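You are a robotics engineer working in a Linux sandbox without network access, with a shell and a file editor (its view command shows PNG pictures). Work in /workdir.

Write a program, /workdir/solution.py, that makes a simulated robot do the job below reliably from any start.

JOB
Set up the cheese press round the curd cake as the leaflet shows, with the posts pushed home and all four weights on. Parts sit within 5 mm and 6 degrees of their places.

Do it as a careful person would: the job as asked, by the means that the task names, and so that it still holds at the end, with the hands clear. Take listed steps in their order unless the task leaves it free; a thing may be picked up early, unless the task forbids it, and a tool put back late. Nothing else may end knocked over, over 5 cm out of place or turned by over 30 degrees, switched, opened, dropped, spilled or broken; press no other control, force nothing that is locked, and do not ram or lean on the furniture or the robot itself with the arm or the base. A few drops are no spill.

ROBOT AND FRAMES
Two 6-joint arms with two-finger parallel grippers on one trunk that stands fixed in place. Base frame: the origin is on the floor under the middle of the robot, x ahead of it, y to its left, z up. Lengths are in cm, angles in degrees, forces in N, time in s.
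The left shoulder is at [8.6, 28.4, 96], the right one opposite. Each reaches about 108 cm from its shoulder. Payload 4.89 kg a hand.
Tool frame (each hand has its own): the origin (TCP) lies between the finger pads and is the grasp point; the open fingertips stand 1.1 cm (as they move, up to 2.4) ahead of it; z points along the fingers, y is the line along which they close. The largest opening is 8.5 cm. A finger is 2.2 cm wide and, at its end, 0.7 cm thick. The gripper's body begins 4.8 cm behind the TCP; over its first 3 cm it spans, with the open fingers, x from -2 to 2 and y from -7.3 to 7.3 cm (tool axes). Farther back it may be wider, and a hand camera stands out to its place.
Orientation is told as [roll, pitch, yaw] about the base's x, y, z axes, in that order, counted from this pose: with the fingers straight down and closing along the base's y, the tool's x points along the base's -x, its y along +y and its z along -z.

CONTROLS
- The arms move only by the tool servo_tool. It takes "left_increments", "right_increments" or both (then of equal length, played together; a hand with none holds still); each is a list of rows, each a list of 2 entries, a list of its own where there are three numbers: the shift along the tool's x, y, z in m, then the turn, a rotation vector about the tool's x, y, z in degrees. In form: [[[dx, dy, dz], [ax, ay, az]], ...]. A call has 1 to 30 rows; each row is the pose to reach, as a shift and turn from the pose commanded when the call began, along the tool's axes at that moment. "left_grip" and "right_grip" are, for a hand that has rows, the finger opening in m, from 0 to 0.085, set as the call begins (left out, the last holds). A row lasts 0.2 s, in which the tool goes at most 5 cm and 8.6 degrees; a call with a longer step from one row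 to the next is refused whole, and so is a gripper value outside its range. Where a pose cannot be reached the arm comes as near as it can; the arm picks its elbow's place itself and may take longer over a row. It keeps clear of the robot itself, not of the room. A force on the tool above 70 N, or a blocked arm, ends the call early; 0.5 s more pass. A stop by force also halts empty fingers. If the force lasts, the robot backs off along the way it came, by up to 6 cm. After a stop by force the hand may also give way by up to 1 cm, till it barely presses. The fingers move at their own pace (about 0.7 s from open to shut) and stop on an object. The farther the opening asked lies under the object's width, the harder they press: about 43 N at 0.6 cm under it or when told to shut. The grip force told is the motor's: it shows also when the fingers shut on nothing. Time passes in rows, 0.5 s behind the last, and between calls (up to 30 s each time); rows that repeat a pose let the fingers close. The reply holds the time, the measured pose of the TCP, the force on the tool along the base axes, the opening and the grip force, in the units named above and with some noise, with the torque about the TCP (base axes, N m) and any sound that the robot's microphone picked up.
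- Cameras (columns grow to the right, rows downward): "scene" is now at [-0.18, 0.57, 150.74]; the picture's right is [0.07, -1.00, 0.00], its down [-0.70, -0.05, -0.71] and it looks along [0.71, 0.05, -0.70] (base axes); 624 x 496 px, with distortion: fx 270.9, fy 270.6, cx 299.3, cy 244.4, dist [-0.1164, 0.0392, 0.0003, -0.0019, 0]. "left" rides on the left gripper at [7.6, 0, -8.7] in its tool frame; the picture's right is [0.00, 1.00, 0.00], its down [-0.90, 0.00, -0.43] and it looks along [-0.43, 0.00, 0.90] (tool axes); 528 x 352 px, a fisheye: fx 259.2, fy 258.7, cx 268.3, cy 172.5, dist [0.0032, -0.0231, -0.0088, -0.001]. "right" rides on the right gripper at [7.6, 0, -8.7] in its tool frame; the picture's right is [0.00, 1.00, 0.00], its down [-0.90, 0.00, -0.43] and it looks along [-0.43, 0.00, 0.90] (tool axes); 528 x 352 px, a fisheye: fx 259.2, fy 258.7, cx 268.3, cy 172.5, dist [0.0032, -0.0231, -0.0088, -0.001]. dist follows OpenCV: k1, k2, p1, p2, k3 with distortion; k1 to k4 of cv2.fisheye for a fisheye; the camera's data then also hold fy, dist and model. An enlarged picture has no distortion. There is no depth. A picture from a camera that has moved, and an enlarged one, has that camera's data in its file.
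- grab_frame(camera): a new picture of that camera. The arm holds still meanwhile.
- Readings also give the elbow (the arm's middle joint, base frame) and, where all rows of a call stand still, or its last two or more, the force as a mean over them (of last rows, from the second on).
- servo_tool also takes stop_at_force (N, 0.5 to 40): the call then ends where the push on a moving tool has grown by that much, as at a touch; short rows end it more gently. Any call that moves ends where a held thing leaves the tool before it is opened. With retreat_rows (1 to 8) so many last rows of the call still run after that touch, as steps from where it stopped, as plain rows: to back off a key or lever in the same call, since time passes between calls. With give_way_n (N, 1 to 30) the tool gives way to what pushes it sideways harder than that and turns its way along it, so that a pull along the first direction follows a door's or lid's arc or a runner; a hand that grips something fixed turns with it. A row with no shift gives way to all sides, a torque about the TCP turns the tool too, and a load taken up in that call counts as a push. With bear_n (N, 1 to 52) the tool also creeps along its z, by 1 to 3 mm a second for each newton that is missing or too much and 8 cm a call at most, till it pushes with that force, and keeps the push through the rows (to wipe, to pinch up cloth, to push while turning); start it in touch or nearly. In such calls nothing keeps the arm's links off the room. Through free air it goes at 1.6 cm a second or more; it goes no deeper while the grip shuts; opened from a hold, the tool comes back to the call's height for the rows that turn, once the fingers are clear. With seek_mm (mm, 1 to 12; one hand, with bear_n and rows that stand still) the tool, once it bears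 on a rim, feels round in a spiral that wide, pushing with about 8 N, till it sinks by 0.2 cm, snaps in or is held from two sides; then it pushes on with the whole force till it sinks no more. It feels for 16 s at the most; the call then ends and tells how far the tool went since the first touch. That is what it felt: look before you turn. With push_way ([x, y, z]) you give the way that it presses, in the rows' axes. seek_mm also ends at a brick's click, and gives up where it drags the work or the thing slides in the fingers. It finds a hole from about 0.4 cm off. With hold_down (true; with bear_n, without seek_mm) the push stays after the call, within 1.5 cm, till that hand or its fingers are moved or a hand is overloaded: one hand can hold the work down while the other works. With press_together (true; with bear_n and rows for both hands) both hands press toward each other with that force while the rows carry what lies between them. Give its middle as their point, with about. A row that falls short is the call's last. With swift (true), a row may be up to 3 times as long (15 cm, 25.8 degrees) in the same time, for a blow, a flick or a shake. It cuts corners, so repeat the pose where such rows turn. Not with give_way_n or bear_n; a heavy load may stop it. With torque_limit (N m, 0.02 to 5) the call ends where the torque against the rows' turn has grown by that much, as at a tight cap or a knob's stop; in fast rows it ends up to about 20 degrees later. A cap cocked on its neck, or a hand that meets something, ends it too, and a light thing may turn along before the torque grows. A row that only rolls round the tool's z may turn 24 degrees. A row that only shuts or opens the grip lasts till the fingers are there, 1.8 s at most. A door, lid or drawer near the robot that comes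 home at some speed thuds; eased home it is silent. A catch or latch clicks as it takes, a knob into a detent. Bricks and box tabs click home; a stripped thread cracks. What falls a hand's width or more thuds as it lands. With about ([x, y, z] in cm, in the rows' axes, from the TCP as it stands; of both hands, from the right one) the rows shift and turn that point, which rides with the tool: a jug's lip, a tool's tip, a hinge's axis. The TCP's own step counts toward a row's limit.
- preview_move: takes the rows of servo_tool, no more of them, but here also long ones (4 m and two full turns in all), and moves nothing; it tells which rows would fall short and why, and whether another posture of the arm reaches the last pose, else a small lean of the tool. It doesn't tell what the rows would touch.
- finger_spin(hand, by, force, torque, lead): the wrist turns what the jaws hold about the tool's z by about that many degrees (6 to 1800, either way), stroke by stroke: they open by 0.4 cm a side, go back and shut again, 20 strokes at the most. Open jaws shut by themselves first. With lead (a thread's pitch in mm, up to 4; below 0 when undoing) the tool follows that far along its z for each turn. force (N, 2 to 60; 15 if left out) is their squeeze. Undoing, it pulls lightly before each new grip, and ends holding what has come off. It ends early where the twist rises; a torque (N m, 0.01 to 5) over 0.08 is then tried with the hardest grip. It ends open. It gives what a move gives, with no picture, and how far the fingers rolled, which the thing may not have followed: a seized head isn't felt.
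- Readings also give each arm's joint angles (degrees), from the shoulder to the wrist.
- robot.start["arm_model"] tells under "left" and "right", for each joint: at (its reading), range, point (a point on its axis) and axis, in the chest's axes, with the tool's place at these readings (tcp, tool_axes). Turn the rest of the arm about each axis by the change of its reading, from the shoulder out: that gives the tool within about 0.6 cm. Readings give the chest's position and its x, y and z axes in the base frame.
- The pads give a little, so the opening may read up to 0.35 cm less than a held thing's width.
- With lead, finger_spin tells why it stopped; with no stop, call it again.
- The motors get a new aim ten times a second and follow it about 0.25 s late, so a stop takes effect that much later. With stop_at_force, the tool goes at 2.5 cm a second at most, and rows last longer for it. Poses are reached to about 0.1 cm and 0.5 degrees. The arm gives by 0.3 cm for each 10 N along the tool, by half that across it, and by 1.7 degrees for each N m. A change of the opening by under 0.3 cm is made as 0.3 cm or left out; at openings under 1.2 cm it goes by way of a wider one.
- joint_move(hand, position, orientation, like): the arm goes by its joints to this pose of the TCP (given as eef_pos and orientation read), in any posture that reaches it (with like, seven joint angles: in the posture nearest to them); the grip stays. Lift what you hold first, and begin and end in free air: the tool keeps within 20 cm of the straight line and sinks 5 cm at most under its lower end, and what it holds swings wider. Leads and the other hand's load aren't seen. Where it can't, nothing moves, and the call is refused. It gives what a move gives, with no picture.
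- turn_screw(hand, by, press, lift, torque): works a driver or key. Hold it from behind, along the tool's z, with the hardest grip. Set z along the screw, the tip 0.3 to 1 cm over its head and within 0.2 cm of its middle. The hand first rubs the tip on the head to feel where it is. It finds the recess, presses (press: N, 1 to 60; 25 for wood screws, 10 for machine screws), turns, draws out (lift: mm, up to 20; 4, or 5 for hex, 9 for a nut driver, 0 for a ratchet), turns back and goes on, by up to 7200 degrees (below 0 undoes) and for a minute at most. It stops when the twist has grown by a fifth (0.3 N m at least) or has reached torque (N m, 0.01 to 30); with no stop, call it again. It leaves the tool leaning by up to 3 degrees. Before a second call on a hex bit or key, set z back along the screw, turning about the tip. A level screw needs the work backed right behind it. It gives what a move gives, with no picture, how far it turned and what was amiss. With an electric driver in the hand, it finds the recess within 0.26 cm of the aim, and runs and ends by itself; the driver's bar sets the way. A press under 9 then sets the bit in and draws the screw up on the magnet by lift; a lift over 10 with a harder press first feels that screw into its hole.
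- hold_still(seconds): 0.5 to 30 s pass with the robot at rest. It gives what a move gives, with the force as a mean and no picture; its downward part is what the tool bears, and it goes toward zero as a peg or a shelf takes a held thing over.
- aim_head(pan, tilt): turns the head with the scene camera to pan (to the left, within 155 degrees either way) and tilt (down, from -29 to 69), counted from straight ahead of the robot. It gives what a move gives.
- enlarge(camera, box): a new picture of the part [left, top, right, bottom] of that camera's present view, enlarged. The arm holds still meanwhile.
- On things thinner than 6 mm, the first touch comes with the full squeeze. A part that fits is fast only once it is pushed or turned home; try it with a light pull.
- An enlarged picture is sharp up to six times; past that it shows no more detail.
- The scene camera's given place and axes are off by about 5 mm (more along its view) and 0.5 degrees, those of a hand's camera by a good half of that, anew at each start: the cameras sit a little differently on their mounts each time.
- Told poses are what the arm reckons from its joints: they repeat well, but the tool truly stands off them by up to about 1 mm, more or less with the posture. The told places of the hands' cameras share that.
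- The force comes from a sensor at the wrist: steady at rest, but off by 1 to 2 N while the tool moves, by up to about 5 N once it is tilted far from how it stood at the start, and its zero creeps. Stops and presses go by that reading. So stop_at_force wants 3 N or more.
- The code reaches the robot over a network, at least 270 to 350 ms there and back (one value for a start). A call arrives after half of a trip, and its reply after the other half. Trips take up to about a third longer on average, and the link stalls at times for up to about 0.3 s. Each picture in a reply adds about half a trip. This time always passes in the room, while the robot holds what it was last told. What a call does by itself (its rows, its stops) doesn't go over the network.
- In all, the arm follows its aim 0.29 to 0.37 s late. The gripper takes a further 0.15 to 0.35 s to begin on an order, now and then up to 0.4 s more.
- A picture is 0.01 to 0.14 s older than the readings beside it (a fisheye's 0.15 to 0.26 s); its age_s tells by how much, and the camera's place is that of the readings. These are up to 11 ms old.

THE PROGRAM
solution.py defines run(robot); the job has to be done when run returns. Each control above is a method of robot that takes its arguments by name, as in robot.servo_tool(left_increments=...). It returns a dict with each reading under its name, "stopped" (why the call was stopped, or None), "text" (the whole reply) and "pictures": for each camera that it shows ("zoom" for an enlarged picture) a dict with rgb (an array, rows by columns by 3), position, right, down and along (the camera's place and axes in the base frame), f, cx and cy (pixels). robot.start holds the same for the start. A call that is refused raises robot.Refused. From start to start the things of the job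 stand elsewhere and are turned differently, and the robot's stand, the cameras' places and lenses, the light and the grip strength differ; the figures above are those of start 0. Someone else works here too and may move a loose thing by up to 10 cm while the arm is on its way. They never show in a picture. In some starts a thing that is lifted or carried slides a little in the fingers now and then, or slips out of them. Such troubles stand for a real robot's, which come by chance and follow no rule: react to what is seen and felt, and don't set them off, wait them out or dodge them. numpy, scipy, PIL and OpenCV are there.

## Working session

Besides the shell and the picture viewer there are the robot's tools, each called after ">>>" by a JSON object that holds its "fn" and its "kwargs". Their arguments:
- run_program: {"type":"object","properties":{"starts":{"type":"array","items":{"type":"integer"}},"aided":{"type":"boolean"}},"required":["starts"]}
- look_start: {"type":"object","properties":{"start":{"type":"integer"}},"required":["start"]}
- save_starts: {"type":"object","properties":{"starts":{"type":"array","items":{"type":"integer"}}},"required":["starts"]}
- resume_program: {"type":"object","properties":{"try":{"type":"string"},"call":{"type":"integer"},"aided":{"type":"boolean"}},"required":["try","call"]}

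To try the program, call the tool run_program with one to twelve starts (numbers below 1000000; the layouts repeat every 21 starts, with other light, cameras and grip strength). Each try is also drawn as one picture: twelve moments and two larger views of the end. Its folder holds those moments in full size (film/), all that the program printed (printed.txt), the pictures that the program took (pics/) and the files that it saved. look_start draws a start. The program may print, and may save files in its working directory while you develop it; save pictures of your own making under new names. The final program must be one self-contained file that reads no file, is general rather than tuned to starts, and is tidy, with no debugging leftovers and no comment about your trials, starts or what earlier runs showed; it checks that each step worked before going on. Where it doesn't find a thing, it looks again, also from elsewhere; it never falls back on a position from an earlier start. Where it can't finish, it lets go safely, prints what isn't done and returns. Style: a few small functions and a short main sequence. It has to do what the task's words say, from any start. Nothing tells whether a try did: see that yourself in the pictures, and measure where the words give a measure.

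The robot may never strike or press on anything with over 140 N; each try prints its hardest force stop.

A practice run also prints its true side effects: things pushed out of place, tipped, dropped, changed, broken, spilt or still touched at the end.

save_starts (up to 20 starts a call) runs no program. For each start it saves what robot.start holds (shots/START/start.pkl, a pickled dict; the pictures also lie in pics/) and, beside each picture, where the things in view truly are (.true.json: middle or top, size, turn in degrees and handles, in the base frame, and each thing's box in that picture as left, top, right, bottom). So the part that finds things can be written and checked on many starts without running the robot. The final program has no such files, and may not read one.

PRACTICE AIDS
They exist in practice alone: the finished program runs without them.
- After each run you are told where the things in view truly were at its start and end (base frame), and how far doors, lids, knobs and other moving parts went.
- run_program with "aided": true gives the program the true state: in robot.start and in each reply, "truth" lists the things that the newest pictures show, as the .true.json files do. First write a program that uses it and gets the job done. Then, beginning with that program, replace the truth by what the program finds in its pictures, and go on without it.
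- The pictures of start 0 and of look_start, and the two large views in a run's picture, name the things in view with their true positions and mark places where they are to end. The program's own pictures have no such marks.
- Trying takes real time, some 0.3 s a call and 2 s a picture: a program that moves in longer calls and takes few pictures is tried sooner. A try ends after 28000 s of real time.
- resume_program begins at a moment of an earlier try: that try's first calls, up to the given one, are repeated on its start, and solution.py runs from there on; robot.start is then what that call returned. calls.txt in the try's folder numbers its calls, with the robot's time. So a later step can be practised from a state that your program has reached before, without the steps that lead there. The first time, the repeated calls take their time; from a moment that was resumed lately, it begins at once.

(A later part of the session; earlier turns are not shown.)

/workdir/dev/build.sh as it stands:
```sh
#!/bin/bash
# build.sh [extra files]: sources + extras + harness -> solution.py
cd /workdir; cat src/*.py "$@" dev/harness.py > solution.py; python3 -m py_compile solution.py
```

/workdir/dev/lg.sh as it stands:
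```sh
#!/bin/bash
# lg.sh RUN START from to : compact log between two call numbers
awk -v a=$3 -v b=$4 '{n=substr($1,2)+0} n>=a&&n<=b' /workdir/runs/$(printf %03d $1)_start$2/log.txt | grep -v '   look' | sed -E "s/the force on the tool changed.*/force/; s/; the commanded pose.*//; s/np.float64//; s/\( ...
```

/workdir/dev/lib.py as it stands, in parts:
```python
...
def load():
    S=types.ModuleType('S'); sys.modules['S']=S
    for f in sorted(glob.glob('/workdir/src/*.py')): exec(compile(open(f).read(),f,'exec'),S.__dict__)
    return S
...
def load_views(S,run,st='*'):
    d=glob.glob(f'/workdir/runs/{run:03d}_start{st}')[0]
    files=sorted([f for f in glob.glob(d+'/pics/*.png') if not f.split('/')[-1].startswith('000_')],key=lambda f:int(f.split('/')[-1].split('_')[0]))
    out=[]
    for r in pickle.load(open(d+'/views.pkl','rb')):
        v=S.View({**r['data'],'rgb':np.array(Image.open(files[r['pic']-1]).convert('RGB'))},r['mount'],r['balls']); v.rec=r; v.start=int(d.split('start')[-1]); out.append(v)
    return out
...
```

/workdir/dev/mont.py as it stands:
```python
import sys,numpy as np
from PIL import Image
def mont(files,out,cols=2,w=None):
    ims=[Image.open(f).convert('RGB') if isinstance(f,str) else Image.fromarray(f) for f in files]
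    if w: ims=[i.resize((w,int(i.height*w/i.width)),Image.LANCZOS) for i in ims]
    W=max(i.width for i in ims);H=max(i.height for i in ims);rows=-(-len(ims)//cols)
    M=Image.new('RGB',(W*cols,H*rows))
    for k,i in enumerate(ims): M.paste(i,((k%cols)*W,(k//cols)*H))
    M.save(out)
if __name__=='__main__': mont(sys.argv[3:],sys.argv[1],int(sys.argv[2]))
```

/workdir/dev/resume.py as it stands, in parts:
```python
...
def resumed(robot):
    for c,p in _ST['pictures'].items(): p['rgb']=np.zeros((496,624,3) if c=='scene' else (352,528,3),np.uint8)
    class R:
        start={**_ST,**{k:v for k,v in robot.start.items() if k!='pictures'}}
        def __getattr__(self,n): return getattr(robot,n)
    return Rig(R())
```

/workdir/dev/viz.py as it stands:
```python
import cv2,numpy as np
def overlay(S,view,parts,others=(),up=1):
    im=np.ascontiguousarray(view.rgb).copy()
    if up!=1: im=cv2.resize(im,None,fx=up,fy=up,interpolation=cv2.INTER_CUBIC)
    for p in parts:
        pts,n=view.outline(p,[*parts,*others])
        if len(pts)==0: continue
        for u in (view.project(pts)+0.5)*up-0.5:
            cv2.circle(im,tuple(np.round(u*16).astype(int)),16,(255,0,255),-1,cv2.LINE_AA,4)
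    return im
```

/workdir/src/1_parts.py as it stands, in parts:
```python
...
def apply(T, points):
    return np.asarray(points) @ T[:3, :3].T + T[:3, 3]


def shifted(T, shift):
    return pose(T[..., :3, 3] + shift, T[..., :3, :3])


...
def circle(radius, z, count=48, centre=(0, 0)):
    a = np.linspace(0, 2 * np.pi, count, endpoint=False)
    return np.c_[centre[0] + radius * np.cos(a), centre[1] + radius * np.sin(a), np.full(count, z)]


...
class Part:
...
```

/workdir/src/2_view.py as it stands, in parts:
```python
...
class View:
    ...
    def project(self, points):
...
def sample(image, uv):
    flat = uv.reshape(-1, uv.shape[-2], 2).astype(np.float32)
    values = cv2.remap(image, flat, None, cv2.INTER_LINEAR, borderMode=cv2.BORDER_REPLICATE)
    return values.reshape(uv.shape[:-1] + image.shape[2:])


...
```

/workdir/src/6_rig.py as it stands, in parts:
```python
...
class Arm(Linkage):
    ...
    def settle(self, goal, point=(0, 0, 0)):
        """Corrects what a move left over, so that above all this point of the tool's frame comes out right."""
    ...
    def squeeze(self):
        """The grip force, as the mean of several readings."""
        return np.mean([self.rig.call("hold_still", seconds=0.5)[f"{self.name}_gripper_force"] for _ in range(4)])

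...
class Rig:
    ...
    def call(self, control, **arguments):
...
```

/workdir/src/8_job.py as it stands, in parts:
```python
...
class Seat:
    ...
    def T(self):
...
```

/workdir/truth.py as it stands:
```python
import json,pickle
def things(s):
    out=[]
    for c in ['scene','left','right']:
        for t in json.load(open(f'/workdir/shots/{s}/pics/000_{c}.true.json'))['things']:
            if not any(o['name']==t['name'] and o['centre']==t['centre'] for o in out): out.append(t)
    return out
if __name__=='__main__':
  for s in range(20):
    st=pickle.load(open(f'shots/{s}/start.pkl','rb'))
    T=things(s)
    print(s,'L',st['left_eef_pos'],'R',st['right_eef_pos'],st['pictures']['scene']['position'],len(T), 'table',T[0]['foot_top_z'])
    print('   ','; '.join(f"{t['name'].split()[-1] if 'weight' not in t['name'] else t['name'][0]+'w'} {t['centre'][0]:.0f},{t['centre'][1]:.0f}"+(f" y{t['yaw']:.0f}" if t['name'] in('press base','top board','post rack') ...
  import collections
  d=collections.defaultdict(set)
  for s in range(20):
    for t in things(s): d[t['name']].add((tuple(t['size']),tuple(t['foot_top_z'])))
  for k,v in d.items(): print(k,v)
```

```bash
cd /workdir; (python3 dev/btest.py 370 > /tmp/b1.txt &  python3 dev/btest.py 450 > /tmp/b2.txt; wait); paste /tmp/b1.txt /tmp/b2.txt; python3 - <<'E'
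import sys; sys.path.insert(0,'/workdir/dev')
from lib import *
S=load()
for run,st in ((42,38),(34,17),(35,17)):
    if not glob.glob(f'runs/{run:03d}_start{st}'): continue
    vs=load_views(S,run,st)
    for cam in('left','right'):
        v=[v for v in vs if v.rec['camera']==cam and v.rec['tag'].startswith('tour')][0]
        b=[S.Part(k,T) for k,T in vs[12].rec['parts'] if k=='base'][0]
        print(st,cam,S.sample(v.rgb,v.project(S.apply(b.T,S.circle(3,3.2,12)))).mean(0))
E
```

```text
pan 27 refuted 3 err [0.02 0.08 0.37]	pan 27 refuted 21 err [0.02 0.16 0.34]
curd 26 refuted 2 err [0.02 0.04 0.23]	curd 26 refuted 5 err [0.02 0.06 0.24]
mould 26 refuted 0 err [0.01 0.02 0.02]	mould 26 refuted 0 err [0.02 0.02 0.03]
follower 27 refuted 0 err [0.   0.01 0.02]	follower 27 refuted 7 err [0.01 0.01 0.02]
block 26 refuted 0 err [0.   0.01 0.02]	block 26 refuted 0 err [0.01 0.01 0.03]
post 104 refuted 0 err [0.   0.   0.01]	post 104 refuted 0 err [0.   0.   0.01]
board 28 refuted 0 err [0.01 0.02 0.04]	board 28 refuted 3 err [0.01 0.03 0.04]
large weight 52 refuted 0 err [0.   0.01 0.02]	large weight 52 refuted 0 err [0.   0.01 0.02]
small weight 55 refuted 0 err [0.   0.01 0.02]	small weight 55 refuted 0 err [0.01 0.01 0.02]
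moved 3 refuted 3 err [0. 0. 0.]	moved 3 refuted 3 err [0. 0. 0.]
38 left [148.83  95.    59.42]
38 right [249.67 167.67 110.58]
```

```bash
cd /workdir; dev/build.sh
```

```text
(no output)
```

>>> {"fn": "run_program", "kwargs": {"starts": [189,206,210,141,126,120]}}

```text
start 189: the program ran to its end; ended at 1329 s after 606 calls; force stops 0; side effects: none; picture: runs/051_start189/film.png
truly, at the start (base frame, cm): press base middle [85.9, 7.6, 76.0], turned -91.0 degrees; whey pan middle [71.5, 29.2, 75.0], turned 86.0 degrees; curd cake middle [96.9, 38.0, 76.5], turned -106.0 degrees; cheese mould middle [104.2, 57.2, 77.7], turned 101.0 degrees; follower middle [66.3, 10.0, 75.8], turned 15.0 degrees; pusher block middle [72.1, 18.4, 76.5], turned 69.0 degrees; top board middle [91.0, -18.4, 80.1], turned -86.0 degrees; large weight middle [68.7, -14.9, 75.4], turned -170.0 degrees; large weight middle [80.0, -33.8, 75.4], turned 74.0 degrees; small weight middle [74.0, -0.1, 75.0], turned -96.0 degrees; small weight middle [65.4, -2.4, 75.0], turned 80.0 degrees; press post middle [77.6, 50.5, 84.4], turned -125.0 degrees; press post middle [82.5, 47.0, 84.4], turned -125.0 degrees; press post middle [74.1, 45.6, 84.4], turned -125.0 degrees; press post middle [79.0, 42.1, 84.4], turned -125.0 degrees
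truly, at the end (base frame, cm): press base middle [85.9, 7.6, 76.0], turned -91.0 degrees; whey pan middle [85.8, 7.6, 78.2], turned 66.0 degrees; curd cake middle [85.9, 7.6, 80.4], turned -137.0 degrees; cheese mould middle [85.9, 7.6, 81.3], turned 69.0 degrees; follower middle [85.8, 7.6, 84.7], turned 8.0 degrees; pusher block middle [85.8, 7.6, 86.6], turned 70.0 degrees; top board middle [85.8, 7.6, 95.2], turned -91.0 degrees; large weight middle [85.8, 7.6, 92.0], turned -157.0 degrees; large weight middle [85.7, 7.6, 94.8], turned 103.0 degrees; small weight middle [85.8, 7.6, 99.3], turned -90.0 degrees; small weight middle [85.8, 7.6, 97.2], turned 91.0 degrees; press post middle [90.9, 1.0, 84.6], turned -163.0 degrees; press post middle [80.7, 1.1, 84.6], turned -157.0 degrees; press post middle [91.1, 14.2, 84.6], turned -151.0 degrees; press post middle [80.9, 14.3, 84.6], turned -145.0 degrees
The cheese press is set up.

start 206: the program ran to its end; ended at 1444 s after 645 calls; force stops 0; side effects: none; picture: runs/051_start206/film.png
truly, at the start (base frame, cm): press base middle [79.4, 0.7, 76.0], turned 90.0 degrees; whey pan middle [68.7, 38.2, 75.0], turned 133.0 degrees; curd cake middle [87.1, 26.5, 76.9], turned 178.0 degrees; cheese mould middle [100.5, 44.5, 77.7], turned -139.0 degrees; follower middle [72.2, 20.2, 75.8], turned 80.0 degrees; pusher block middle [90.8, -4.1, 76.5], turned -99.0 degrees; top board middle [90.9, -20.7, 80.1], turned -77.0 degrees; large weight middle [65.8, -2.2, 75.4], turned 67.0 degrees; large weight middle [69.5, -24.8, 75.4], turned 167.0 degrees; small weight middle [70.8, -35.9, 75.0], turned 39.0 degrees; small weight middle [96.5, -38.1, 75.0], turned -43.0 degrees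; press post middle [81.9, 50.3, 84.4], turned -105.0 degrees; press post middle [87.7, 48.7, 84.4], turned -105.0 degrees; press post middle [80.4, 44.5, 84.4], turned -105.0 degrees; press post middle [86.2, 42.9, 84.4], turned -105.0 degrees
truly, at the end (base frame, cm): press base middle [79.4, 0.7, 76.0], turned 90.0 degrees; whey pan middle [79.4, 0.7, 78.2], turned 95.0 degrees; curd cake middle [79.4, 0.7, 80.4], turned 159.0 degrees; cheese mould middle [79.3, 0.7, 81.3], turned -152.0 degrees; follower middle [79.4, 0.6, 84.7], turned 66.0 degrees; pusher block middle [79.4, 0.6, 86.6], turned -100.0 degrees; top board middle [79.3, 0.7, 95.2], turned -90.0 degrees; large weight middle [79.3, 0.7, 92.0], turned 57.0 degrees; large weight middle [79.3, 0.7, 94.8], turned -175.0 degrees; small weight middle [79.3, 0.8, 97.2], turned 69.0 degrees; small weight middle [79.3, 0.7, 99.3], turned -18.0 degrees; press post middle [84.5, -5.9, 84.6], turned -145.0 degrees; press post middle [74.3, -5.8, 84.6], turned -144.0 degrees; press post middle [84.6, 7.3, 84.6], turned -133.0 degrees; press post middle [74.4, 7.4, 84.6], turned -132.0 degrees
Trouble with the follower: the follower is not where it was seen.
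The cheese press is set up.

start 210: the program ran to its end; ended at 1379 s after 619 calls; force stops 0; side effects: none; picture: runs/051_start210/film.png
truly, at the start (base frame, cm): press base middle [85.9, 7.6, 76.0], turned -91.0 degrees; whey pan middle [71.5, 29.2, 75.0], turned 86.0 degrees; curd cake middle [96.9, 38.0, 76.5], turned -106.0 degrees; cheese mould middle [104.2, 57.2, 77.7], turned 101.0 degrees; follower middle [66.3, 10.0, 75.8], turned 15.0 degrees; pusher block middle [72.1, 18.4, 76.5], turned 69.0 degrees; top board middle [91.0, -18.4, 80.1], turned -86.0 degrees; large weight middle [68.7, -14.9, 75.4], turned -170.0 degrees; large weight middle [80.0, -33.8, 75.4], turned 74.0 degrees; small weight middle [74.0, -0.1, 75.0], turned -96.0 degrees; small weight middle [65.4, -2.4, 75.0], turned 80.0 degrees; press post middle [77.6, 50.5, 84.4], turned -125.0 degrees; press post middle [82.5, 47.0, 84.4], turned -125.0 degrees; press post middle [74.1, 45.6, 84.4], turned -125.0 degrees; press post middle [79.0, 42.1, 84.4], turned -125.0 degrees; post rack middle [78.3, 46.3, 76.2], turned -125.0 degrees
truly, at the end (base frame, cm): press base middle [85.9, 7.6, 76.0], turned -91.0 degrees; whey pan middle [85.9, 7.6, 78.2], turned 67.0 degrees; curd cake middle [86.0, 7.8, 80.4], turned -133.0 degrees; cheese mould middle [86.0, 7.6, 81.3], turned 70.0 degrees; follower middle [85.9, 7.6, 84.7], turned 32.0 degrees; pusher block middle [86.0, 7.7, 86.6], turned 64.0 degrees; top board middle [85.8, 7.6, 95.2], turned -91.0 degrees; large weight middle [85.8, 7.6, 92.0], turned -152.0 degrees; large weight middle [85.9, 7.6, 94.8], turned 99.0 degrees; small weight middle [85.9, 7.6, 99.3], turned -90.0 degrees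; small weight middle [85.8, 7.6, 97.2], turned 91.0 degrees; press post middle [90.9, 1.0, 84.6], turned -164.0 degrees; press post middle [80.7, 1.1, 84.6], turned -157.0 degrees; press post middle [91.1, 14.2, 84.6], turned -152.0 degrees; press post middle [80.9, 14.3, 84.6], turned -145.0 degrees
The cheese press is set up.

start 141: the program ran to its end; ended at 1342 s after 617 calls; force stops 0; side effects: press curd broken; picture: runs/051_start141/film.png
truly, at the start (base frame, cm): press base middle [89.4, 6.7, 76.0], turned -27.0 degrees; whey pan middle [68.6, 25.0, 75.0], turned -87.0 degrees; curd cake middle [98.4, 41.1, 76.5], turned 4.0 degrees; cheese mould middle [69.8, 38.8, 77.7], turned -162.0 degrees; follower middle [66.2, 14.0, 75.8], turned -110.0 degrees; pusher block middle [71.4, -14.0, 76.5], turned -33.0 degrees; top board middle [89.9, -17.2, 80.1], turned -55.0 degrees; large weight middle [71.6, -3.5, 75.4], turned 101.0 degrees; large weight middle [65.9, -26.7, 75.4], turned -114.0 degrees; small weight middle [97.8, -39.5, 75.0], turned -60.0 degrees; small weight middle [88.4, -36.3, 75.0], turned -135.0 degrees; press post middle [82.9, 46.6, 84.4], turned -87.0 degrees; press post middle [88.9, 46.9, 84.4], turned -87.0 degrees; press post middle [83.2, 40.6, 84.4], turned -87.0 degrees; press post middle [89.2, 40.9, 84.4], turned -87.0 degrees
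truly, at the end (base frame, cm): press base middle [89.4, 6.7, 76.0], turned -27.0 degrees; whey pan middle [89.4, 6.6, 78.2], turned -95.0 degrees; curd cake middle [89.4, 6.6, 80.4], turned 5.0 degrees; cheese mould middle [89.4, 6.7, 81.3], turned 176.0 degrees; follower middle [89.4, 6.7, 84.7], turned -119.0 degrees; pusher block middle [89.4, 6.6, 86.6], turned -18.0 degrees; top board middle [89.3, 6.6, 95.2], turned -27.0 degrees; large weight middle [89.3, 6.5, 94.8], turned 109.0 degrees; large weight middle [89.4, 6.6, 92.0], turned -87.0 degrees; small weight middle [89.3, 6.6, 99.3], turned -34.0 degrees; small weight middle [89.3, 6.6, 97.2], turned -108.0 degrees; press post middle [97.6, 8.2, 84.6], turned -112.0 degrees; press post middle [85.9, 14.2, 84.6], turned -105.0 degrees; press post middle [92.9, -0.9, 84.6], turned -118.0 degrees; press post middle [81.2, 5.2, 84.6], turned -110.0 degrees
The cheese press is set up.

start 126: the program ran to its end; ended at 1603 s after 698 calls; force stops 0; side effects: none; picture: runs/051_start126/film.png
truly, at the start (base frame, cm): press base middle [85.9, 7.6, 76.0], turned -91.0 degrees; whey pan middle [71.5, 29.2, 75.0], turned 86.0 degrees; curd cake middle [96.9, 38.0, 76.5], turned -106.0 degrees; cheese mould middle [104.2, 57.2, 77.7], turned 101.0 degrees; follower middle [66.3, 10.0, 75.8], turned 15.0 degrees; pusher block middle [72.1, 18.4, 76.5], turned 69.0 degrees; top board middle [91.0, -18.4, 80.1], turned -86.0 degrees; large weight middle [68.7, -14.9, 75.4], turned -170.0 degrees; large weight middle [80.0, -33.8, 75.4], turned 74.0 degrees; small weight middle [74.0, -0.1, 75.0], turned -96.0 degrees; small weight middle [65.4, -2.4, 75.0], turned 80.0 degrees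; press post middle [77.6, 50.5, 84.4], turned -125.0 degrees; press post middle [82.5, 47.0, 84.4], turned -125.0 degrees; press post middle [74.1, 45.6, 84.4], turned -125.0 degrees; press post middle [79.0, 42.1, 84.4], turned -125.0 degrees; post rack middle [78.3, 46.3, 76.2], turned -125.0 degrees
truly, at the end (base frame, cm): press base middle [85.9, 7.6, 76.0], turned -91.0 degrees; whey pan middle [85.9, 7.7, 78.2], turned 70.0 degrees; curd cake middle [85.9, 7.7, 80.4], turned -136.0 degrees; cheese mould middle [85.9, 7.7, 81.3], turned 70.0 degrees; follower middle [85.9, 7.7, 84.7], turned 20.0 degrees; pusher block middle [85.9, 7.8, 86.6], turned 62.0 degrees; top board middle [85.9, 7.7, 95.2], turned -91.0 degrees; large weight middle [85.9, 7.7, 92.0], turned -156.0 degrees; large weight middle [85.8, 7.7, 94.8], turned 102.0 degrees; small weight middle [85.9, 7.7, 99.3], turned -87.0 degrees; small weight middle [85.8, 7.7, 97.2], turned 91.0 degrees; press post middle [90.9, 1.0, 84.6], turned -163.0 degrees; press post middle [80.7, 1.1, 84.6], turned -157.0 degrees; press post middle [91.1, 14.2, 84.6], turned -151.0 degrees; press post middle [80.9, 14.3, 84.6], turned -145.0 degrees
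Trouble with the large weight: the left arm did not get to its goal: stopped in row 9 (left hand): the held thing left the tool; the commanded pose is now the measured one.
Trouble with the small weight: the small weight is not where it was seen.
The cheese press is set up.

start 120: the program ran to its end; ended at 1375 s after 618 calls; force stops 0; side effects: none; picture: runs/051_start120/film.png
truly, at the start (base frame, cm): press base middle [89.4, 6.7, 76.0], turned -27.0 degrees; whey pan middle [68.6, 25.0, 75.0], turned -87.0 degrees; curd cake middle [98.4, 41.1, 76.5], turned 4.0 degrees; cheese mould middle [69.8, 38.8, 77.7], turned -162.0 degrees; follower middle [66.2, 14.0, 75.8], turned -110.0 degrees; pusher block middle [71.4, -14.0, 76.5], turned -33.0 degrees; top board middle [89.9, -17.2, 80.1], turned -55.0 degrees; large weight middle [71.6, -3.5, 75.4], turned 101.0 degrees; large weight middle [65.9, -26.7, 75.4], turned -114.0 degrees; small weight middle [97.8, -39.5, 75.0], turned -60.0 degrees; small weight middle [88.4, -36.3, 75.0], turned -135.0 degrees; press post middle [82.9, 46.6, 84.4], turned -87.0 degrees; press post middle [88.9, 46.9, 84.4], turned -87.0 degrees; press post middle [83.2, 40.6, 84.4], turned -87.0 degrees; press post middle [89.2, 40.9, 84.4], turned -87.0 degrees
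truly, at the end (base frame, cm): press base middle [89.4, 6.7, 76.0], turned -27.0 degrees; whey pan middle [89.4, 6.7, 78.2], turned -92.0 degrees; curd cake middle [89.4, 6.7, 80.4], turned 1.0 degrees; cheese mould middle [89.4, 6.7, 81.3], turned 170.0 degrees; follower middle [89.3, 6.7, 84.7], turned -124.0 degrees; pusher block middle [89.3, 6.8, 86.6], turned -17.0 degrees; top board middle [89.3, 6.7, 95.2], turned -27.0 degrees; large weight middle [89.3, 6.7, 94.8], turned 115.0 degrees; large weight middle [89.3, 6.7, 92.0], turned -87.0 degrees; small weight middle [89.3, 6.8, 99.3], turned -34.0 degrees; small weight middle [89.3, 6.7, 97.2], turned -110.0 degrees; press post middle [97.6, 8.2, 84.6], turned -112.0 degrees; press post middle [85.9, 14.2, 84.6], turned -106.0 degrees; press post middle [92.9, -0.9, 84.6], turned -118.0 degrees; press post middle [81.2, 5.2, 84.6], turned -112.0 degrees
The cheese press is set up.
```

```bash
cd /workdir; a=$(grep -n "STEP curd" runs/051_start141/log.txt | head -1 | cut -d'[' -f2 | cut -d' ' -f1); b=$(grep "SEATED curd" runs/051_start141/log.txt | head -1 | cut -d'[' -f2 | cut -d' ' -f1); dev/lg.sh 51 141 $((a+4)) $b 150; echo; a=$(grep "STEP mould" runs/051_start141/log.txt | head -1 | cut -d'[' -f2 | cut -d' ' -f1); dev/lg.sh 51 141 $a 700 170 | grep -E "saf|SEATED|press (mould|foll)" | grep -B6 -E "SEATED (mould|foll)" 
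```

```text
[83 223.1] . l 17 [90.41, 33.96, 93.04] [-0.7, 11.5, 129.6] F [0.8, -0.4, -0.5] gap 7.31 0.1 
[84 225.5] . l 7 [98.15, 41.25, 85.03] [-1.4, 15.1, 131.5] F [0.3, -0.7, -0.5] gap 7.31 0.1 
[85 225.5] close_look curd [-0.07 0.01 0.01] curd ev85
[86 227.4] . l 2 [98.16, 41.25, 84.95] [-0.3, 14.8, 131.8] F [0.6, -0.4, -0.8] gap 7.31 0.0 
[87 232.0] . l 18 [98.17, 41.27, 77.94] [-0.3, 14.8, 131.8] F [0.6, -0.7, -0.6] gap 7.31 0.0 {'saf': 6} 
[88 232.0] close_look curd [-0.01 -0.01 0. ] curd ev81
[89 234.6] . l 3 [98.17, 41.27, 77.95] [-0.3, 14.8, 131.8] F [0.56, -0.65, -0.52] gap 5.72 0.0 {g: 0.0575} 
[90 236.1] . l 3 [98.17, 41.27, 77.95] [-0.3, 14.8, 131.8] F [0.5, -0.7, -0.46] gap 5.47 0.6 {g: 0.0544} 
[94 241.6] squeeze 5.47 0.65
[95 243.4] . l 3 [98.18, 41.28, 77.97] [-0.3, 14.8, 131.8] F [0.63, -0.67, -0.06] gap 5.11 1.9 {g: 0.0519} 
[99 248.8] squeeze 5.11 1.67
[100 250.8] . l 3 [98.18, 41.17, 77.98] [-0.3, 14.8, 131.8] F [0.76, -0.73, 0.08] gap 5.18 3.8 {g: 0.0484} ['stopped in row 3 : the held thing left th
[104 256.2] squeeze 4.93 1.45
[105 258.4] . l 3 [98.18, 41.18, 78.0] [-0.2, 14.8, 131.8] F [0.72, -0.71, 0.23] gap 4.75 1.5 {g: 0.0466} ['stopped in row 3 : the held thing left the
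[109 263.9] squeeze 4.75 1.7
[110 266.7] . l 9 [98.18, 41.18, 84.96] [-0.3, 14.8, 131.8] F [0.4, -0.8, -1.7] gap 4.75 1.0 
[110 266.7] PUT Seat [89.38 6.63 77.8 ]
[111 271.1] . l 13 [92.57, 15.06, 89.62] [-0.4, 14.7, 135.0] F [1.2, -0.4, -1.9] gap 4.75 0.9 
[112 273.1] . l 5 [89.22, 6.77, 88.78] [-0.2, 14.9, 128.3] F [1.2, -0.5, -1.8] gap 4.75 1.2 
[115 273.1] press curd [ 0.01 0.02 -0.19] lean [0.09 0.09] 0.92 [(0.99, 78), (0.99, 73), (1.0, 55)] curd ev93 off [-0.02 -0.05]
[116 277.7] . l 5 [89.19, 6.8, 84.05] [-0.1, 14.9, 128.3] F [0.4, -0.7, -1.5] gap 4.75 0.9 
[119 277.7] press curd [ 0.05 -0.01 -0.32] lean [0.2 0.26] 0.86 [(0.78, 74), (1.0, 72), (1.0, 57)] curd ev90 off [-0.01 -0.05]
[120 281.5] . l 2 [89.33, 6.78, 84.18] [-0.2, 14.9, 128.3] F [0.3, -0.8, -1.7] gap 4.75 0.5 
[121 282.9] . l 2 [89.23, 6.89, 84.18] [-0.2, 14.9, 128.3] F [0.4, -0.2, -1.7] gap 4.75 1.1 
[122 284.2] . l 2 [89.22, 6.78, 84.22] [-0.2, 14.9, 128.3] F [0.4, -0.1, -2.2] gap 4.75 1.4 
[123 290.2] . l 16 [89.14, 6.79, 81.79] [-0.2, 15.0, 128.3] F [0.5, -0.1, -0.3] gap 4.72 2.1 {'saf': 4} 
[124 292.1] . l 3 [89.14, 6.79, 81.79] [-0.2, 15.0, 128.3] F [0.69, -0.62, -0.26] gap 6.59 0.0 {g: 0.066} 
[125 294.9] . l 9 [89.21, 6.8, 88.82] [-0.2, 15.0, 128.3] F [0.9, -0.5, -0.5] gap 6.59 0.1 
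[128 294.9] press curd [-0.03 -0.03 0.01] lean [0.12 0.17] 0.88 [(0.87, 86), (1.0, 74), (0.93, 91)] curd ev91 off [-0.08 -0.1 ]
[128 294.9] SEATED curd [-0.11 -0.07 0.01] 0.2

[147 341.9] . l 19 [69.52, 38.51, 79.89] [-0.1, 39.0, -137.8] F [-0.1, -2.1, -1.0] gap 8.53 0.0 {'saf': 6} 
[157 356.3] press mould [-0.01 -0.02 0.23] lean [-0.26 -0.2 ] 0.88 [(0.91, 184), (0.95, 106)] mould ev88 off [-0.13 -0.2 ]
[163 362.7] press mould [ 0. -0.02 0.12] lean [0.32 0.17] 0.92 [(0.99, 183), (0.92, 106)] mould ev94 off [-0.02 -0.02]
[166 374.8] . l 30 [89.15, 6.54, 85.09] [0.0, 39.1, -159.4] F [0.5, -2.3, -2.8] gap 6.7 29.3 {'saf': 4} 
[167 378.4] . l 13 [89.23, 6.57, 83.38] [0.0, 39.1, -159.4] F [0.5, -2.8, 0.4] gap 6.7 29.2 {'saf': 4} 
[172 383.3] press mould [-0.07 -0. -0.07] lean [0.47 0.48] 0.85 [(0.93, 128), (0.88, 168), (0.54, 13)] mould ev91 off [-0.01 -0.04]
[172 383.3] SEATED mould [-0. 0.01 -0.09] 0.7
[189 427.4] . r 18 [65.92, 13.42, 78.02] [0.4, 39.1, -114.1] F [0.4, 1.7, -1.0] gap 3.53 0.1 {'saf': 6} 
[196 436.9] press follower [-0.03 -0.03 0.01] lean [-0.17 -0.06] 0.83 [(0.8, 108), (0.97, 73), (0.89, 94)] follower ev84 off [0.08 0.08]
[200 440.9] press follower [ 0.01 -0.05 -0.04] lean [-0.39 -0.08] 0.87 [(0.9, 107), (0.9, 73), (0.95, 92)] follower ev88 off [0.1 0. ]
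[201 448.6] . r 22 [89.03, 6.12, 86.87] [0.4, 39.2, -123.2] F [-0.2, 1.6, -0.4] gap 1.8 30.0 {'saf': 4} 
[206 453.6] press follower [-0.03 -0. -0.03] lean [-0.23 0.02] 0.85 [(0.88, 66), (0.86, 81), (0.97, 77)] follower ev88 off [0.05 0.01]
[206 453.6] SEATED follower [-0.02 0.02 -0.03] 0.2
```

```bash
cd /workdir; cat dev/e7.py; cat dev/grips.py; grep -l "curd broken" runs/*/*.txt 2>/dev/null | head; ls runs/051_start141
```

```text
def run(robot):
    rig=resumed(robot); arm=min(rig.arms,key=lambda a:a.T[2,3]); h=arm.name; T0=arm.T
    def curd(): return np.array([t['centre'] for t in rig.call('grab_frame',camera=h)['truth'] if t['name']=='curd cake'][0])
    def ask(g,n=3):
        r=rig.call('servo_tool',**{h+'_increments':[[[0,0,0],[0,0,0]]]*n,h+'_grip':g/100})
        return f"{r[h+'_finger_gap']}{'!' if r['stopped'] else ''}"
    res={}; c0=curd()
    for k in range(8):
        ask(6.6); arm.settle(shifted(T0,(curd()-c0)*[1,1,0]))
        for d in (.255,.27,.285):
            ask(6.6); ask(5.7+.04*k); out=[]
            for _ in range(6):
                if arm.gap<5.0: break
                b=arm.gap; s=ask(b-d)
                if '!' in s or b-arm.gap<.15: out.append(f"[{b}>{s}]")
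            res.setdefault(d,[]).append(''.join(out)+f'{arm.gap}:{arm.squeeze():.1f}')
    for d,v in res.items(): print(d,*v)
    ask(7)
import re,sys,glob
for d in sys.argv[1:]:
    L=open(d+'/log.txt').read().split('\n'); on=False; out=[]; t0=0
    for l in L:
        m=re.match(r'\[\d+ ([\d.]+)\]',l)
        if not m: continue
        t=float(m[1])
        if 'STEP curd' in l: on=True
        if 'PUT' in l: on=False
        g=re.search(r"gap ([\d.]+) ([\d.-]+) \{'\w+_grip': (?:np.float64\()?([\d.]+)",l)
        if on and g and float(g[3])<0.06: out.append(f"{float(g[3])*100:.2f}>{g[1]}({g[2]}){'!' if 'left the' in l else ''}{t-t0:.1f}s")
        if on and 'squeeze' in l: out.append('SQ'+l.split()[-1])
        if on and 'TROUBLE' in l: out.append('TROUBLE')
        t0=t
    print(d.split('/')[-1],' '.join(out))
calls.txt
film
film.png
log.txt
pics
printed.txt
solution.py
views.pkl
```

```bash
cd /workdir; python3 dev/grips.py runs/03[4-9]_* runs/04[0-2]_* runs/05*  > /tmp/g.txt; wc -l /tmp/g.txt; grep '!' /tmp/g.txt | cut -c1-200; python3 - <<'E'
import re,numpy as np
rows=[]
for l in open('/tmp/g.txt'):
    st=re.findall(r'([\d.]+)>([\d.]+)\(([\d.-]+)\)(!?)([\d.]+)s',l)
    for i,(a,g,f,b,t) in enumerate(st): rows.append((i,float(a),float(g),b=='!',float(t)))
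R=np.array(rows,float)
for lo,hi in ((5.7,5.8),(5.35,5.7),(5.1,5.35),(4.85,5.1),(4.6,4.85),(4,4.6)):
    k=(R[:,1]>lo)&(R[:,1]<=hi); e=(R[:,2]-R[:,1])[k&(R[:,3]==0)]
    if len(e): print(lo,hi,k.sum(),'bounce',R[k,3].sum(),'gap-ask',np.percentile(e,[0,10,50,90,100]).round(2))
E
```

```text
57 /tmp/g.txt
037_start9 5.75>5.72(0.0)2.5s 5.45>5.44(0.3)1.6s SQ0.5 5.17>5.48(2.3)!1.8s SQ2.6
038_start9 5.75>5.72(0.0)2.6s 5.45>5.44(0.5)1.5s SQ0.52 5.17>6.08(2.0)!1.7s SQ1.12 4.93>4.96(2.1)1.7s SQ2.15
042_start32 5.75>5.73(0.1)2.0s 5.46>5.45(0.1)1.6s SQ0.48 5.18>5.24(0.3)!2.0s SQ0.73 4.97>4.88(2.3)2.1s SQ2.22
042_start34 5.75>5.81(0.1)2.0s 5.54>5.51(0.5)1.6s SQ0.45 5.24>5.15(2.0)1.7s SQ1.58 4.88>5.02(1.9)!1.9s SQ1.3 4.75>4.75(2.8)2.1s SQ2.55
050_start153 5.75>5.8(0.0)2.4s 5.53>5.52(0.9)1.6s SQ0.35 5.25>5.24(0.7)2.0s SQ0.97 4.97>5.07(1.3)!2.0s SQ0.58 4.80>4.93(0.6)!2.3s SQ0.75 4.60>4.59(2.3)2.1s SQ2.2
050_start243 TROUBLE 5.75>5.8(0.1)2.5s 5.53>5.52(0.4)1.5s SQ0.35 5.25>5.25(1.2)1.7s SQ1.12 4.98>5.12(3.1)!2.0s SQ1.9
051_start141 5.75>5.72(0.0)2.6s 5.45>5.47(0.6)1.5s SQ0.65 5.20>5.11(1.9)1.8s SQ1.67 4.84>5.18(3.8)!2.0s SQ1.45 4.66>4.75(1.5)!2.2s SQ1.7
5.7 5.8 60 bounce 0.0 gap-ask [-0.04 -0.04 -0.03  0.05  0.06]
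5.35 5.7 60 bounce 0.0 gap-ask [-0.06 -0.04 -0.01  0.01  0.04]
5.1 5.35 60 bounce 3.0 gap-ask [-0.16 -0.07  0.03  0.04  0.06]
4.85 5.1 50 bounce 3.0 gap-ask [-0.09 -0.01  0.03  0.07  0.08]
4.6 4.85 13 bounce 3.0 gap-ask [-0.01 -0.01 -0.    0.07  0.07]
4 4.6 4 bounce 0.0 gap-ask [-0.05 -0.05 -0.05 -0.02 -0.01]
```

```bash
cd /workdir; ls runs | awk -F_ '{print $1}' | uniq -c | awk '{printf "%s:%s ",$2,$1}'; echo; for d in runs/02* runs/03[0-3]*; do if grep -q "def ask" $d/solution.py 2>/dev/null; then echo "== $d"; cut -c1-330 $d/printed.txt | head -8; fi; done; cat dev/resume.py
```

```text
002:1 003:1 004:1 005:1 006:6 007:1 008:1 009:1 010:1 011:1 012:1 013:6 014:1 015:4 016:8 017:1 018:1 019:1 020:1 021:1 022:1 023:1 024:1 025:1 026:1 027:2 028:6 029:1 030:1 031:1 032:1 033:1 034:6 035:6 036:4 037:4 038:4 039:4 040:3 041:6 042:8 050:6 051:6 
== runs/021_start0
0.05 7.04>7.04>7.04 7.04>7.04>7.04 7.04>7.04>7.04 7.04>7.04>7.04 7.04>7.04>7.04
0.1 7.04>7.04>7.04 7.04>7.04>7.04 7.04>7.04>7.04 7.04>7.04>7.04 7.04>7.04>7.04
0.14 7.04>7.04>7.04 7.04>7.04>7.04 7.04>7.04>7.04 7.04>7.04>7.04 7.04>7.04>7.04
0.16 7.04>7.04>7.04 7.04>7.04>7.04 7.04>7.04>7.04 7.04>7.04>7.04 7.04>7.04>7.04
0.2 7.04>6.72>6.72 7.04>6.72>6.72 7.04>6.72>6.72 7.04>6.72>6.72 7.04>6.72>6.72
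0.25 7.04>6.72>6.72 7.04>6.72>6.72 7.04>6.72>6.72 7.04>6.72>6.72 7.04>6.72>6.72
0.29 7.0>6.72>6.72 7.0>6.72>6.72 7.0>6.72>6.72 7.0>6.72>6.72 7.0>6.72>6.72
7.0 7.0 7.0 7.0 7.0 7.0 7.0 7.0 7.0 7.0 7.0 7.0 7.0
== runs/022_start0
5.84 5.56 5.28 4.96 4.96:2.5
5.84 5.56 5.2 4.96 4.96:2.3
5.84 5.56 5.2 4.96 4.96:2.6
5.84 5.56 5.2 4.96 4.96:2.3
5.84 5.56 5.2 4.96 4.96:2.5
5.84 5.56 5.2 4.96 4.96:2.2
5.84 5.56 5.2 4.96 4.96:2.1
5.84 5.56 5.36! 5.04! 5.04:0.9
== runs/024_start19
B 5.85 5.85 5.85 5.85 5.85 5.85:0.1 | A 5.03 5.03:2.2 | C 5.55 5.29! 5.22! 5.48! 5.29 5.29:0.9
B 5.55 5.33 5.07 5.07:1.8 | A 4.85 4.85:3.1 | C 5.55 5.96! 5.62 5.37! 5.14! 5.11:1.4
B 5.92 5.92 5.92 5.92 5.92 5.92:0.1 | A 5.03! 5.03:1.4 | C 5.51 5.29! 5.07! 5.07:1.1
B 5.55 5.33 5.07 5.07:1.1 | A 4.85 4.85:2.7 | C 5.55 5.14 4.92! 4.92:1.2
B 5.85 5.85 5.85 5.85 5.85 5.85:0.0 | A 5.0 5.0:1.5 | C 5.59 5.33 5.07! 5.07:0.6
B 5.88 5.88 5.88 5.88 5.88 5.88:0.1 | A 5.03! 5.0:0.5 | C 5.59 5.33 4.92 4.92:1.9
B 5.92 5.92 5.92 5.92 5.92 5.92:0.2 | A 5.0! 5.0:1.1 | C 5.59 5.33 5.03! 5.03:0.8
B 5.55 5.29 5.03 5.03:1.0 | A 4.92 4.92:1.4 | C 5.59 5.33 5.03! 5.03:0.8
== runs/029_start11
close 7.5 7.52 7.32>7.24 6.98>6.92 6.70>6.64 6.42>6.31 6.08>6.01
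close 7.39 7.41 7.21>7.13 6.87>6.8 6.59>6.52 6.31>6.2
close 7.28 7.32 7.10>7.0 6.76>6.72 6.48>6.4 6.20>6.08
open 6.1 6.08 6.28>6.4 6.56>6.72 6.90>7.0 7.18>7.32
0.12 6.52 6.52 | 0.14 6.52 6.52 | 0.16 6.52 6.52 | 0.18 6.52 6.52 | 0.2 6.52 6.2 | 0.22 6.52 6.2 | 0.24 6.52 6.2 | 0.26 6.48 6.2 | 0.28 6.48 6.2 | 0.3 6.48 6.2 | 0.32 6.48 6.2 | 0.34 6.48 6.2 | 
== runs/030_start11
[8.3, 7.5] gap 7.52 thr 0.178 > 7.24
[8, 7] gap 7.0 thr 0.182 > 6.72
[7.5, 6.5] gap 6.52 thr 0.191 > 6.2
[7, 6] gap 6.01 thr 0.191 > 5.73
[7.3, 5.75] gap 5.8 thr 0.148 > 5.47
[6.3, 5.75] gap 5.8 thr 0.156 > 5.47
[5, 5.75] gap 5.8 thr 0.165 > 5.47
[6.5, 5.45] gap 5.47 thr 0.169 > 5.17
== runs/031_start11
0.225 .26.07!.12!.11!0.11!.20=5.08:1.6 .33.23.240.08!.32=4.76:2.1 .30.26.23=4.96:1.4 .28.28.15!.26=4.91:1.2 .32.28.24.20=4.84:1.8 .28.32.24.00!.15=4.89:1.2 .32.28.28.19=4.89:1.2
0.245 .28.23.200.13!.17.20=4.8:2.1 .30.26.23=4.96:1.4 .28.28.24.24=4.8:2.1 .32.24.28.20=4.8:2.1 .32.28.28.20=4.84:1.4 .32.28.28.24=4.84:1.3 .32.28.28.24=4.84:1.1
0.265 .28.28.21=4.91:1.6 .30.26.23=4.96:1.5 .28.28.24.20=4.8:2.1 .33.23.24.20=4.8:1.9 .32.28.24.20=4.8:1.8 .32.28.28.19=4.89:1.2 .32.28.28.24=4.84:1.2
== runs/032_start19
0.255 [5.48>5.4!][5.4>5.37!][5.22>5.92!]5.74:0.1 [5.22>5.14!][5.14>5.22!][5.22>5.11]4.88:1.9 4.96:1.4 [5.25>5.07!][5.07>5.59!]5.11:0.4 4.88:1.5 [5.07>5.0!]4.81:1.9 4.85:1.8 [5.14>4.96!]4.96:1.3
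0.27 [5.11>5.11!][5.11>4.92!]4.92:2.5 4.85:2.4 [5.22>5.07!][5.07>4.96!]4.96:2.1 [5.25>5.03!][5.03>5.14!]4.74:1.4 [5.29>5.07!]4.81:1.9 [5.0>5.03!][5.03>4.88!]4.88:2.8 [5.33>5.11!][5.11>5.0!]4.81:1.6 [5.07>4.96!]4.96:2.9
0.285 [5.07>4.92!]4.92:5.4 [5.11>4.96!]4.96:2.9 [5.25>5.03!][5.03>4.96!]4.96:3.1 4.92:1.4 4.96:1.4 [5.33>5.11!][5.11>4.96!]4.96:1.1 4.74:2.5 [5.11>4.92!]4.92:1.4
== runs/033_start0
0.255 4.88:3.0 [5.44>5.2!]4.96:2.0 4.92:2.6 [5.28>5.16!]4.96:1.3 4.96:1.1 4.8:2.1 4.68:2.7 [5.16>4.96!]4.96:1.0
0.27 [5.48>5.36!][5.36>5.12!]4.8:3.1 4.8:3.2 [5.24>5.16!]4.92:1.5 4.88:1.7 4.92:1.5 4.76:2.5 4.76:2.3 4.72:2.0
0.285 4.76:3.5 4.8:3.1 4.8:2.4 4.92:1.5 4.96:1.3 4.72:2.5 4.76:2.5 4.8:1.9
_ST={'arm_model': {'left': {'at': [-9.26, 5.56, 0.0, 104.37, 109.84, 90.08, -9.23], 'range': [[-170.0, 170.0], [-95.0, 112.0], [0.0, 0.0], [2.0, 164.0], [-66.0, 273.0], [-170.0, 170.0], [-175.0, 175.0]], 'point': [[6.0, 42.0, 0.0], [8.22, 28.38, 0.0], [8.22, 28.38, 0.0], [10.18, 41.97, 42.3], [46.55, 47.9, 28.94], [48.6, 35.36, 28.94], [58.45, 36.98, 18.92]], 'axis': [[0.0, 0.0, -1.0], [-0.1608, 0.987, 0.0], [0.0, 0.0, 0.0], [-0.1608, 0.987, 0.0], [0.1608, -0.987, 0.0], [0.987, 0.1608, -0.0017], [0.0019, -0.0011, 1.0]], 'slides': [False, False, False, False, False, False, False], 'tcp': [58.42, 37.0, 4.72], 'tool_axes': [[-1.0, -0.0004, 0.0019], [-0.0004, 1.0, 0.0011], [-0.0019, 0.0011, -1.0]]}, 'right': {'at': [8.21, 20.56, 0.0, 83.74, 104.27, 89.97, 8.3], 'range': [[-170.0, 170.0], [-95.0, 112.0], [0.0, 0.0], [2.0, 164.0], [-66.0, 273.0], [-170.0, 170.0], [-175.0, 175.0]], 'point': [[6.0, -42.0, 0.0], [4.03, -28.34, 0.0], [4.03, -28.34, 0.0], [20.68, -39.17, 39.79], [58.27, -33.75, 30.11], [56.46, -21.18, 30.11], [66.35, -19.75, 20.1]], 'axis': [[0.0, 0.0, 1.0], [-0.1428, 0.9897, 0.0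], [0.0, 0.0, 0.0], [-0.1428, 0.9897, 0.0], [0.1428, -0.9897, 0.0], [-0.9897, -0.1428, 0.0005], [-0.0006, 0.0004, -1.0]], 'slides': [False, False, False, False, False, False, False], 'tcp': [66.34, -19.74, 5.9], 'tool_axes': [[-1.0, 0.0015, 0.0006], [0.0015, 1.0, 0.0004], [-0.0006, 0.0004, -1.0]]}}, 'pictures': {'scene': {'position': [0.62, -0.23, 152.58], 'right': [-0.0252, -0.9997, 0.0], 'down': [-0.5375, 0.0136, -0.8431], 'along': [0.8429, -0.0213, -0.5377], 'f': 305.8, 'cx': 299.3, 'cy': 244.4, 'fy': 305.5, 'dist': [-0.1164, 0.0392, 0.0003, -0.0019, 0.0], 'model': 'radial', 'age_s': 0.025}, 'right': {'position': [58.8, -19.65, 110.53], 'right': [0.001, 1.0, -0.0003], 'down': [0.9027, -0.0009, 0.4303], 'along': [0.4303, -0.0008, -0.9027], 'f': 259.2, 'cx': 268.3, 'cy': 172.5, 'fy': 258.7, 'dist': [0.0032, -0.0231, -0.0088, -0.001], 'model': 'fisheye', 'age_s': 0.18}, 'left': {'position': [50.73, 37.09, 109.43], 'right': [-0.0009, 1.0, 0.0004], 'down': [0.9033, 0.0006, 0.4289], 'along': [0.4289, 0.0007, -0.9033], 'f': 259.2, 'cx': 268.3, 'cy': 172.5, 'fy': 258.7, 'dist': [0.0032, -0.0231, -0.0088, -0.001], 'model': 'fisheye', 'age_s': 0.222}}}
def resumed(robot):
    for c,p in _ST['pictures'].items(): p['rgb']=np.zeros((496,624,3) if c=='scene' else (352,528,3),np.uint8)
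    class R:
        start={**_ST,**{k:v for k,v in robot.start.items() if k!='pictures'}}
        def __getattr__(self,n): return getattr(robot,n)
    return Rig(R())
```

```bash
cd /workdir
cat > dev/e8.py <<'E'
def run(robot):
    rig=resumed(robot); arm=min(rig.arms,key=lambda a:a.T[2,3]); h=arm.name; T0=arm.T
    def curd(): return np.array([t['centre'] for t in rig.call('grab_frame',camera=h)['truth'] if t['name']=='curd cake'][0])
    def ask(g,n=3):
        r=rig.call('servo_tool',**{h+'_increments':[[[0,0,0],[0,0,0]]]*n,h+'_grip':g/100})
        return f"{r[h+'_finger_gap']}{'!' if r['stopped'] else ''}"
    c0=curd(); out=[]
    for g in np.arange(6.4,6.62,.015):
        ask(7.3); out.append(f"{g:.3f}>{ask(g)}")
    print(*out)
    res={}
    for k in range(10):
        for name,seq in (('A5.1',[5.7,5.145]),('A5.0',[5.7,5.045]),('A4.9',[5.7,4.945]),('B',[5.7,5.345,None])):
            ask(6.6); arm.settle(shifted(T0,(curd()-c0)*[1,1,0]))
            o=[ask(g or arm.gap-.23) for g in seq]
            res.setdefault(name,[]).append('>'.join(o[1:])+f':{arm.squeeze():.1f}')
    for d,v in res.items(): print(d,*v)
    ask(7)
E
dev/build.sh dev/resume.py dev/e8.py
```

```text
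(no output)
```

>>> {"fn": "resume_program", "kwargs": {"try": "051_start141", "call": 88, "aided": true}}

```text
start 141: the program ran to its end; ended at 830 s after 392 calls; force stops 0; side effects: none; picture: runs/052_start141/film.png
truly, at the start (base frame, cm): press base middle [89.4, 6.7, 76.0], turned -27.0 degrees; whey pan middle [68.6, 25.0, 75.0], turned -87.0 degrees; curd cake middle [98.4, 41.1, 76.5], turned 4.0 degrees; cheese mould middle [69.8, 38.8, 77.7], turned -162.0 degrees; follower middle [66.2, 14.0, 75.8], turned -110.0 degrees; pusher block middle [71.4, -14.0, 76.5], turned -33.0 degrees; top board middle [89.9, -17.2, 80.1], turned -55.0 degrees; large weight middle [71.6, -3.5, 75.4], turned 101.0 degrees; large weight middle [65.9, -26.7, 75.4], turned -114.0 degrees; small weight middle [97.8, -39.5, 75.0], turned -60.0 degrees; small weight middle [88.4, -36.3, 75.0], turned -135.0 degrees; press post middle [82.9, 46.6, 84.4], turned -87.0 degrees; press post middle [88.9, 46.9, 84.4], turned -87.0 degrees; press post middle [83.2, 40.6, 84.4], turned -87.0 degrees; press post middle [89.2, 40.9, 84.4], turned -87.0 degrees
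truly, at the end (base frame, cm): press base middle [89.4, 6.7, 76.0], turned -27.0 degrees; whey pan middle [89.4, 6.6, 78.2], turned -95.0 degrees; curd cake middle [98.3, 40.6, 76.5], turned 8.0 degrees; cheese mould middle [69.8, 38.8, 77.7], turned -162.0 degrees; follower middle [66.2, 14.0, 75.8], turned -110.0 degrees; pusher block middle [71.4, -14.0, 76.5], turned -33.0 degrees; top board middle [89.9, -17.2, 80.1], turned -55.0 degrees; large weight middle [71.6, -3.5, 75.4], turned 101.0 degrees; large weight middle [65.9, -26.7, 75.4], turned -114.0 degrees; small weight middle [97.8, -39.5, 75.0], turned -60.0 degrees; small weight middle [88.4, -36.3, 75.0], turned -135.0 degrees; press post middle [82.9, 46.6, 84.4], turned -87.0 degrees; press post middle [88.9, 46.9, 84.4], turned -87.0 degrees; press post middle [83.2, 40.6, 84.4], turned -87.0 degrees; press post middle [89.2, 40.9, 84.4], turned -87.0 degrees; post rack middle [86.1, 43.7, 76.2], turned -87.0 degrees
6.400>6.44 6.415>6.44 6.430>6.44 6.445>6.44 6.460>6.52 6.475>6.52 6.490>6.52 6.505>6.52 6.520>6.52 6.535>6.52 6.550>6.52 6.565>6.62 6.580>6.62 6.595>6.62 6.610>6.62
A5.1 5.18:1.4 5.08:1.9 5.15:1.1 5.11:1.2 5.26!:0.4 5.18:0.9 5.18:0.9 5.15:1.1 5.08:1.1 5.08:1.1
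A5.0 4.97:2.6 5.0:2.0 5.11:1.5 5.0:1.4 4.97:2.0 4.97:1.9 5.0:1.4 5.08:1.0 5.0:1.5 5.08:0.9
A4.9 5.04:2.4 4.79:3.5 5.08!:1.4 4.82:2.6 5.0:1.5 5.0:1.4 4.9:2.3 5.08!:1.2 5.0!:1.0 4.93:1.6
B 5.36>5.11:1.6 5.36!>5.11:1.3 5.36>5.11:1.3 5.36>5.08:1.1 5.4>5.15:1.0 5.4>5.15:0.8 5.4>5.11:0.7 5.36>5.11:1.1 5.36>5.11:0.7 5.4>5.11:1.1
```

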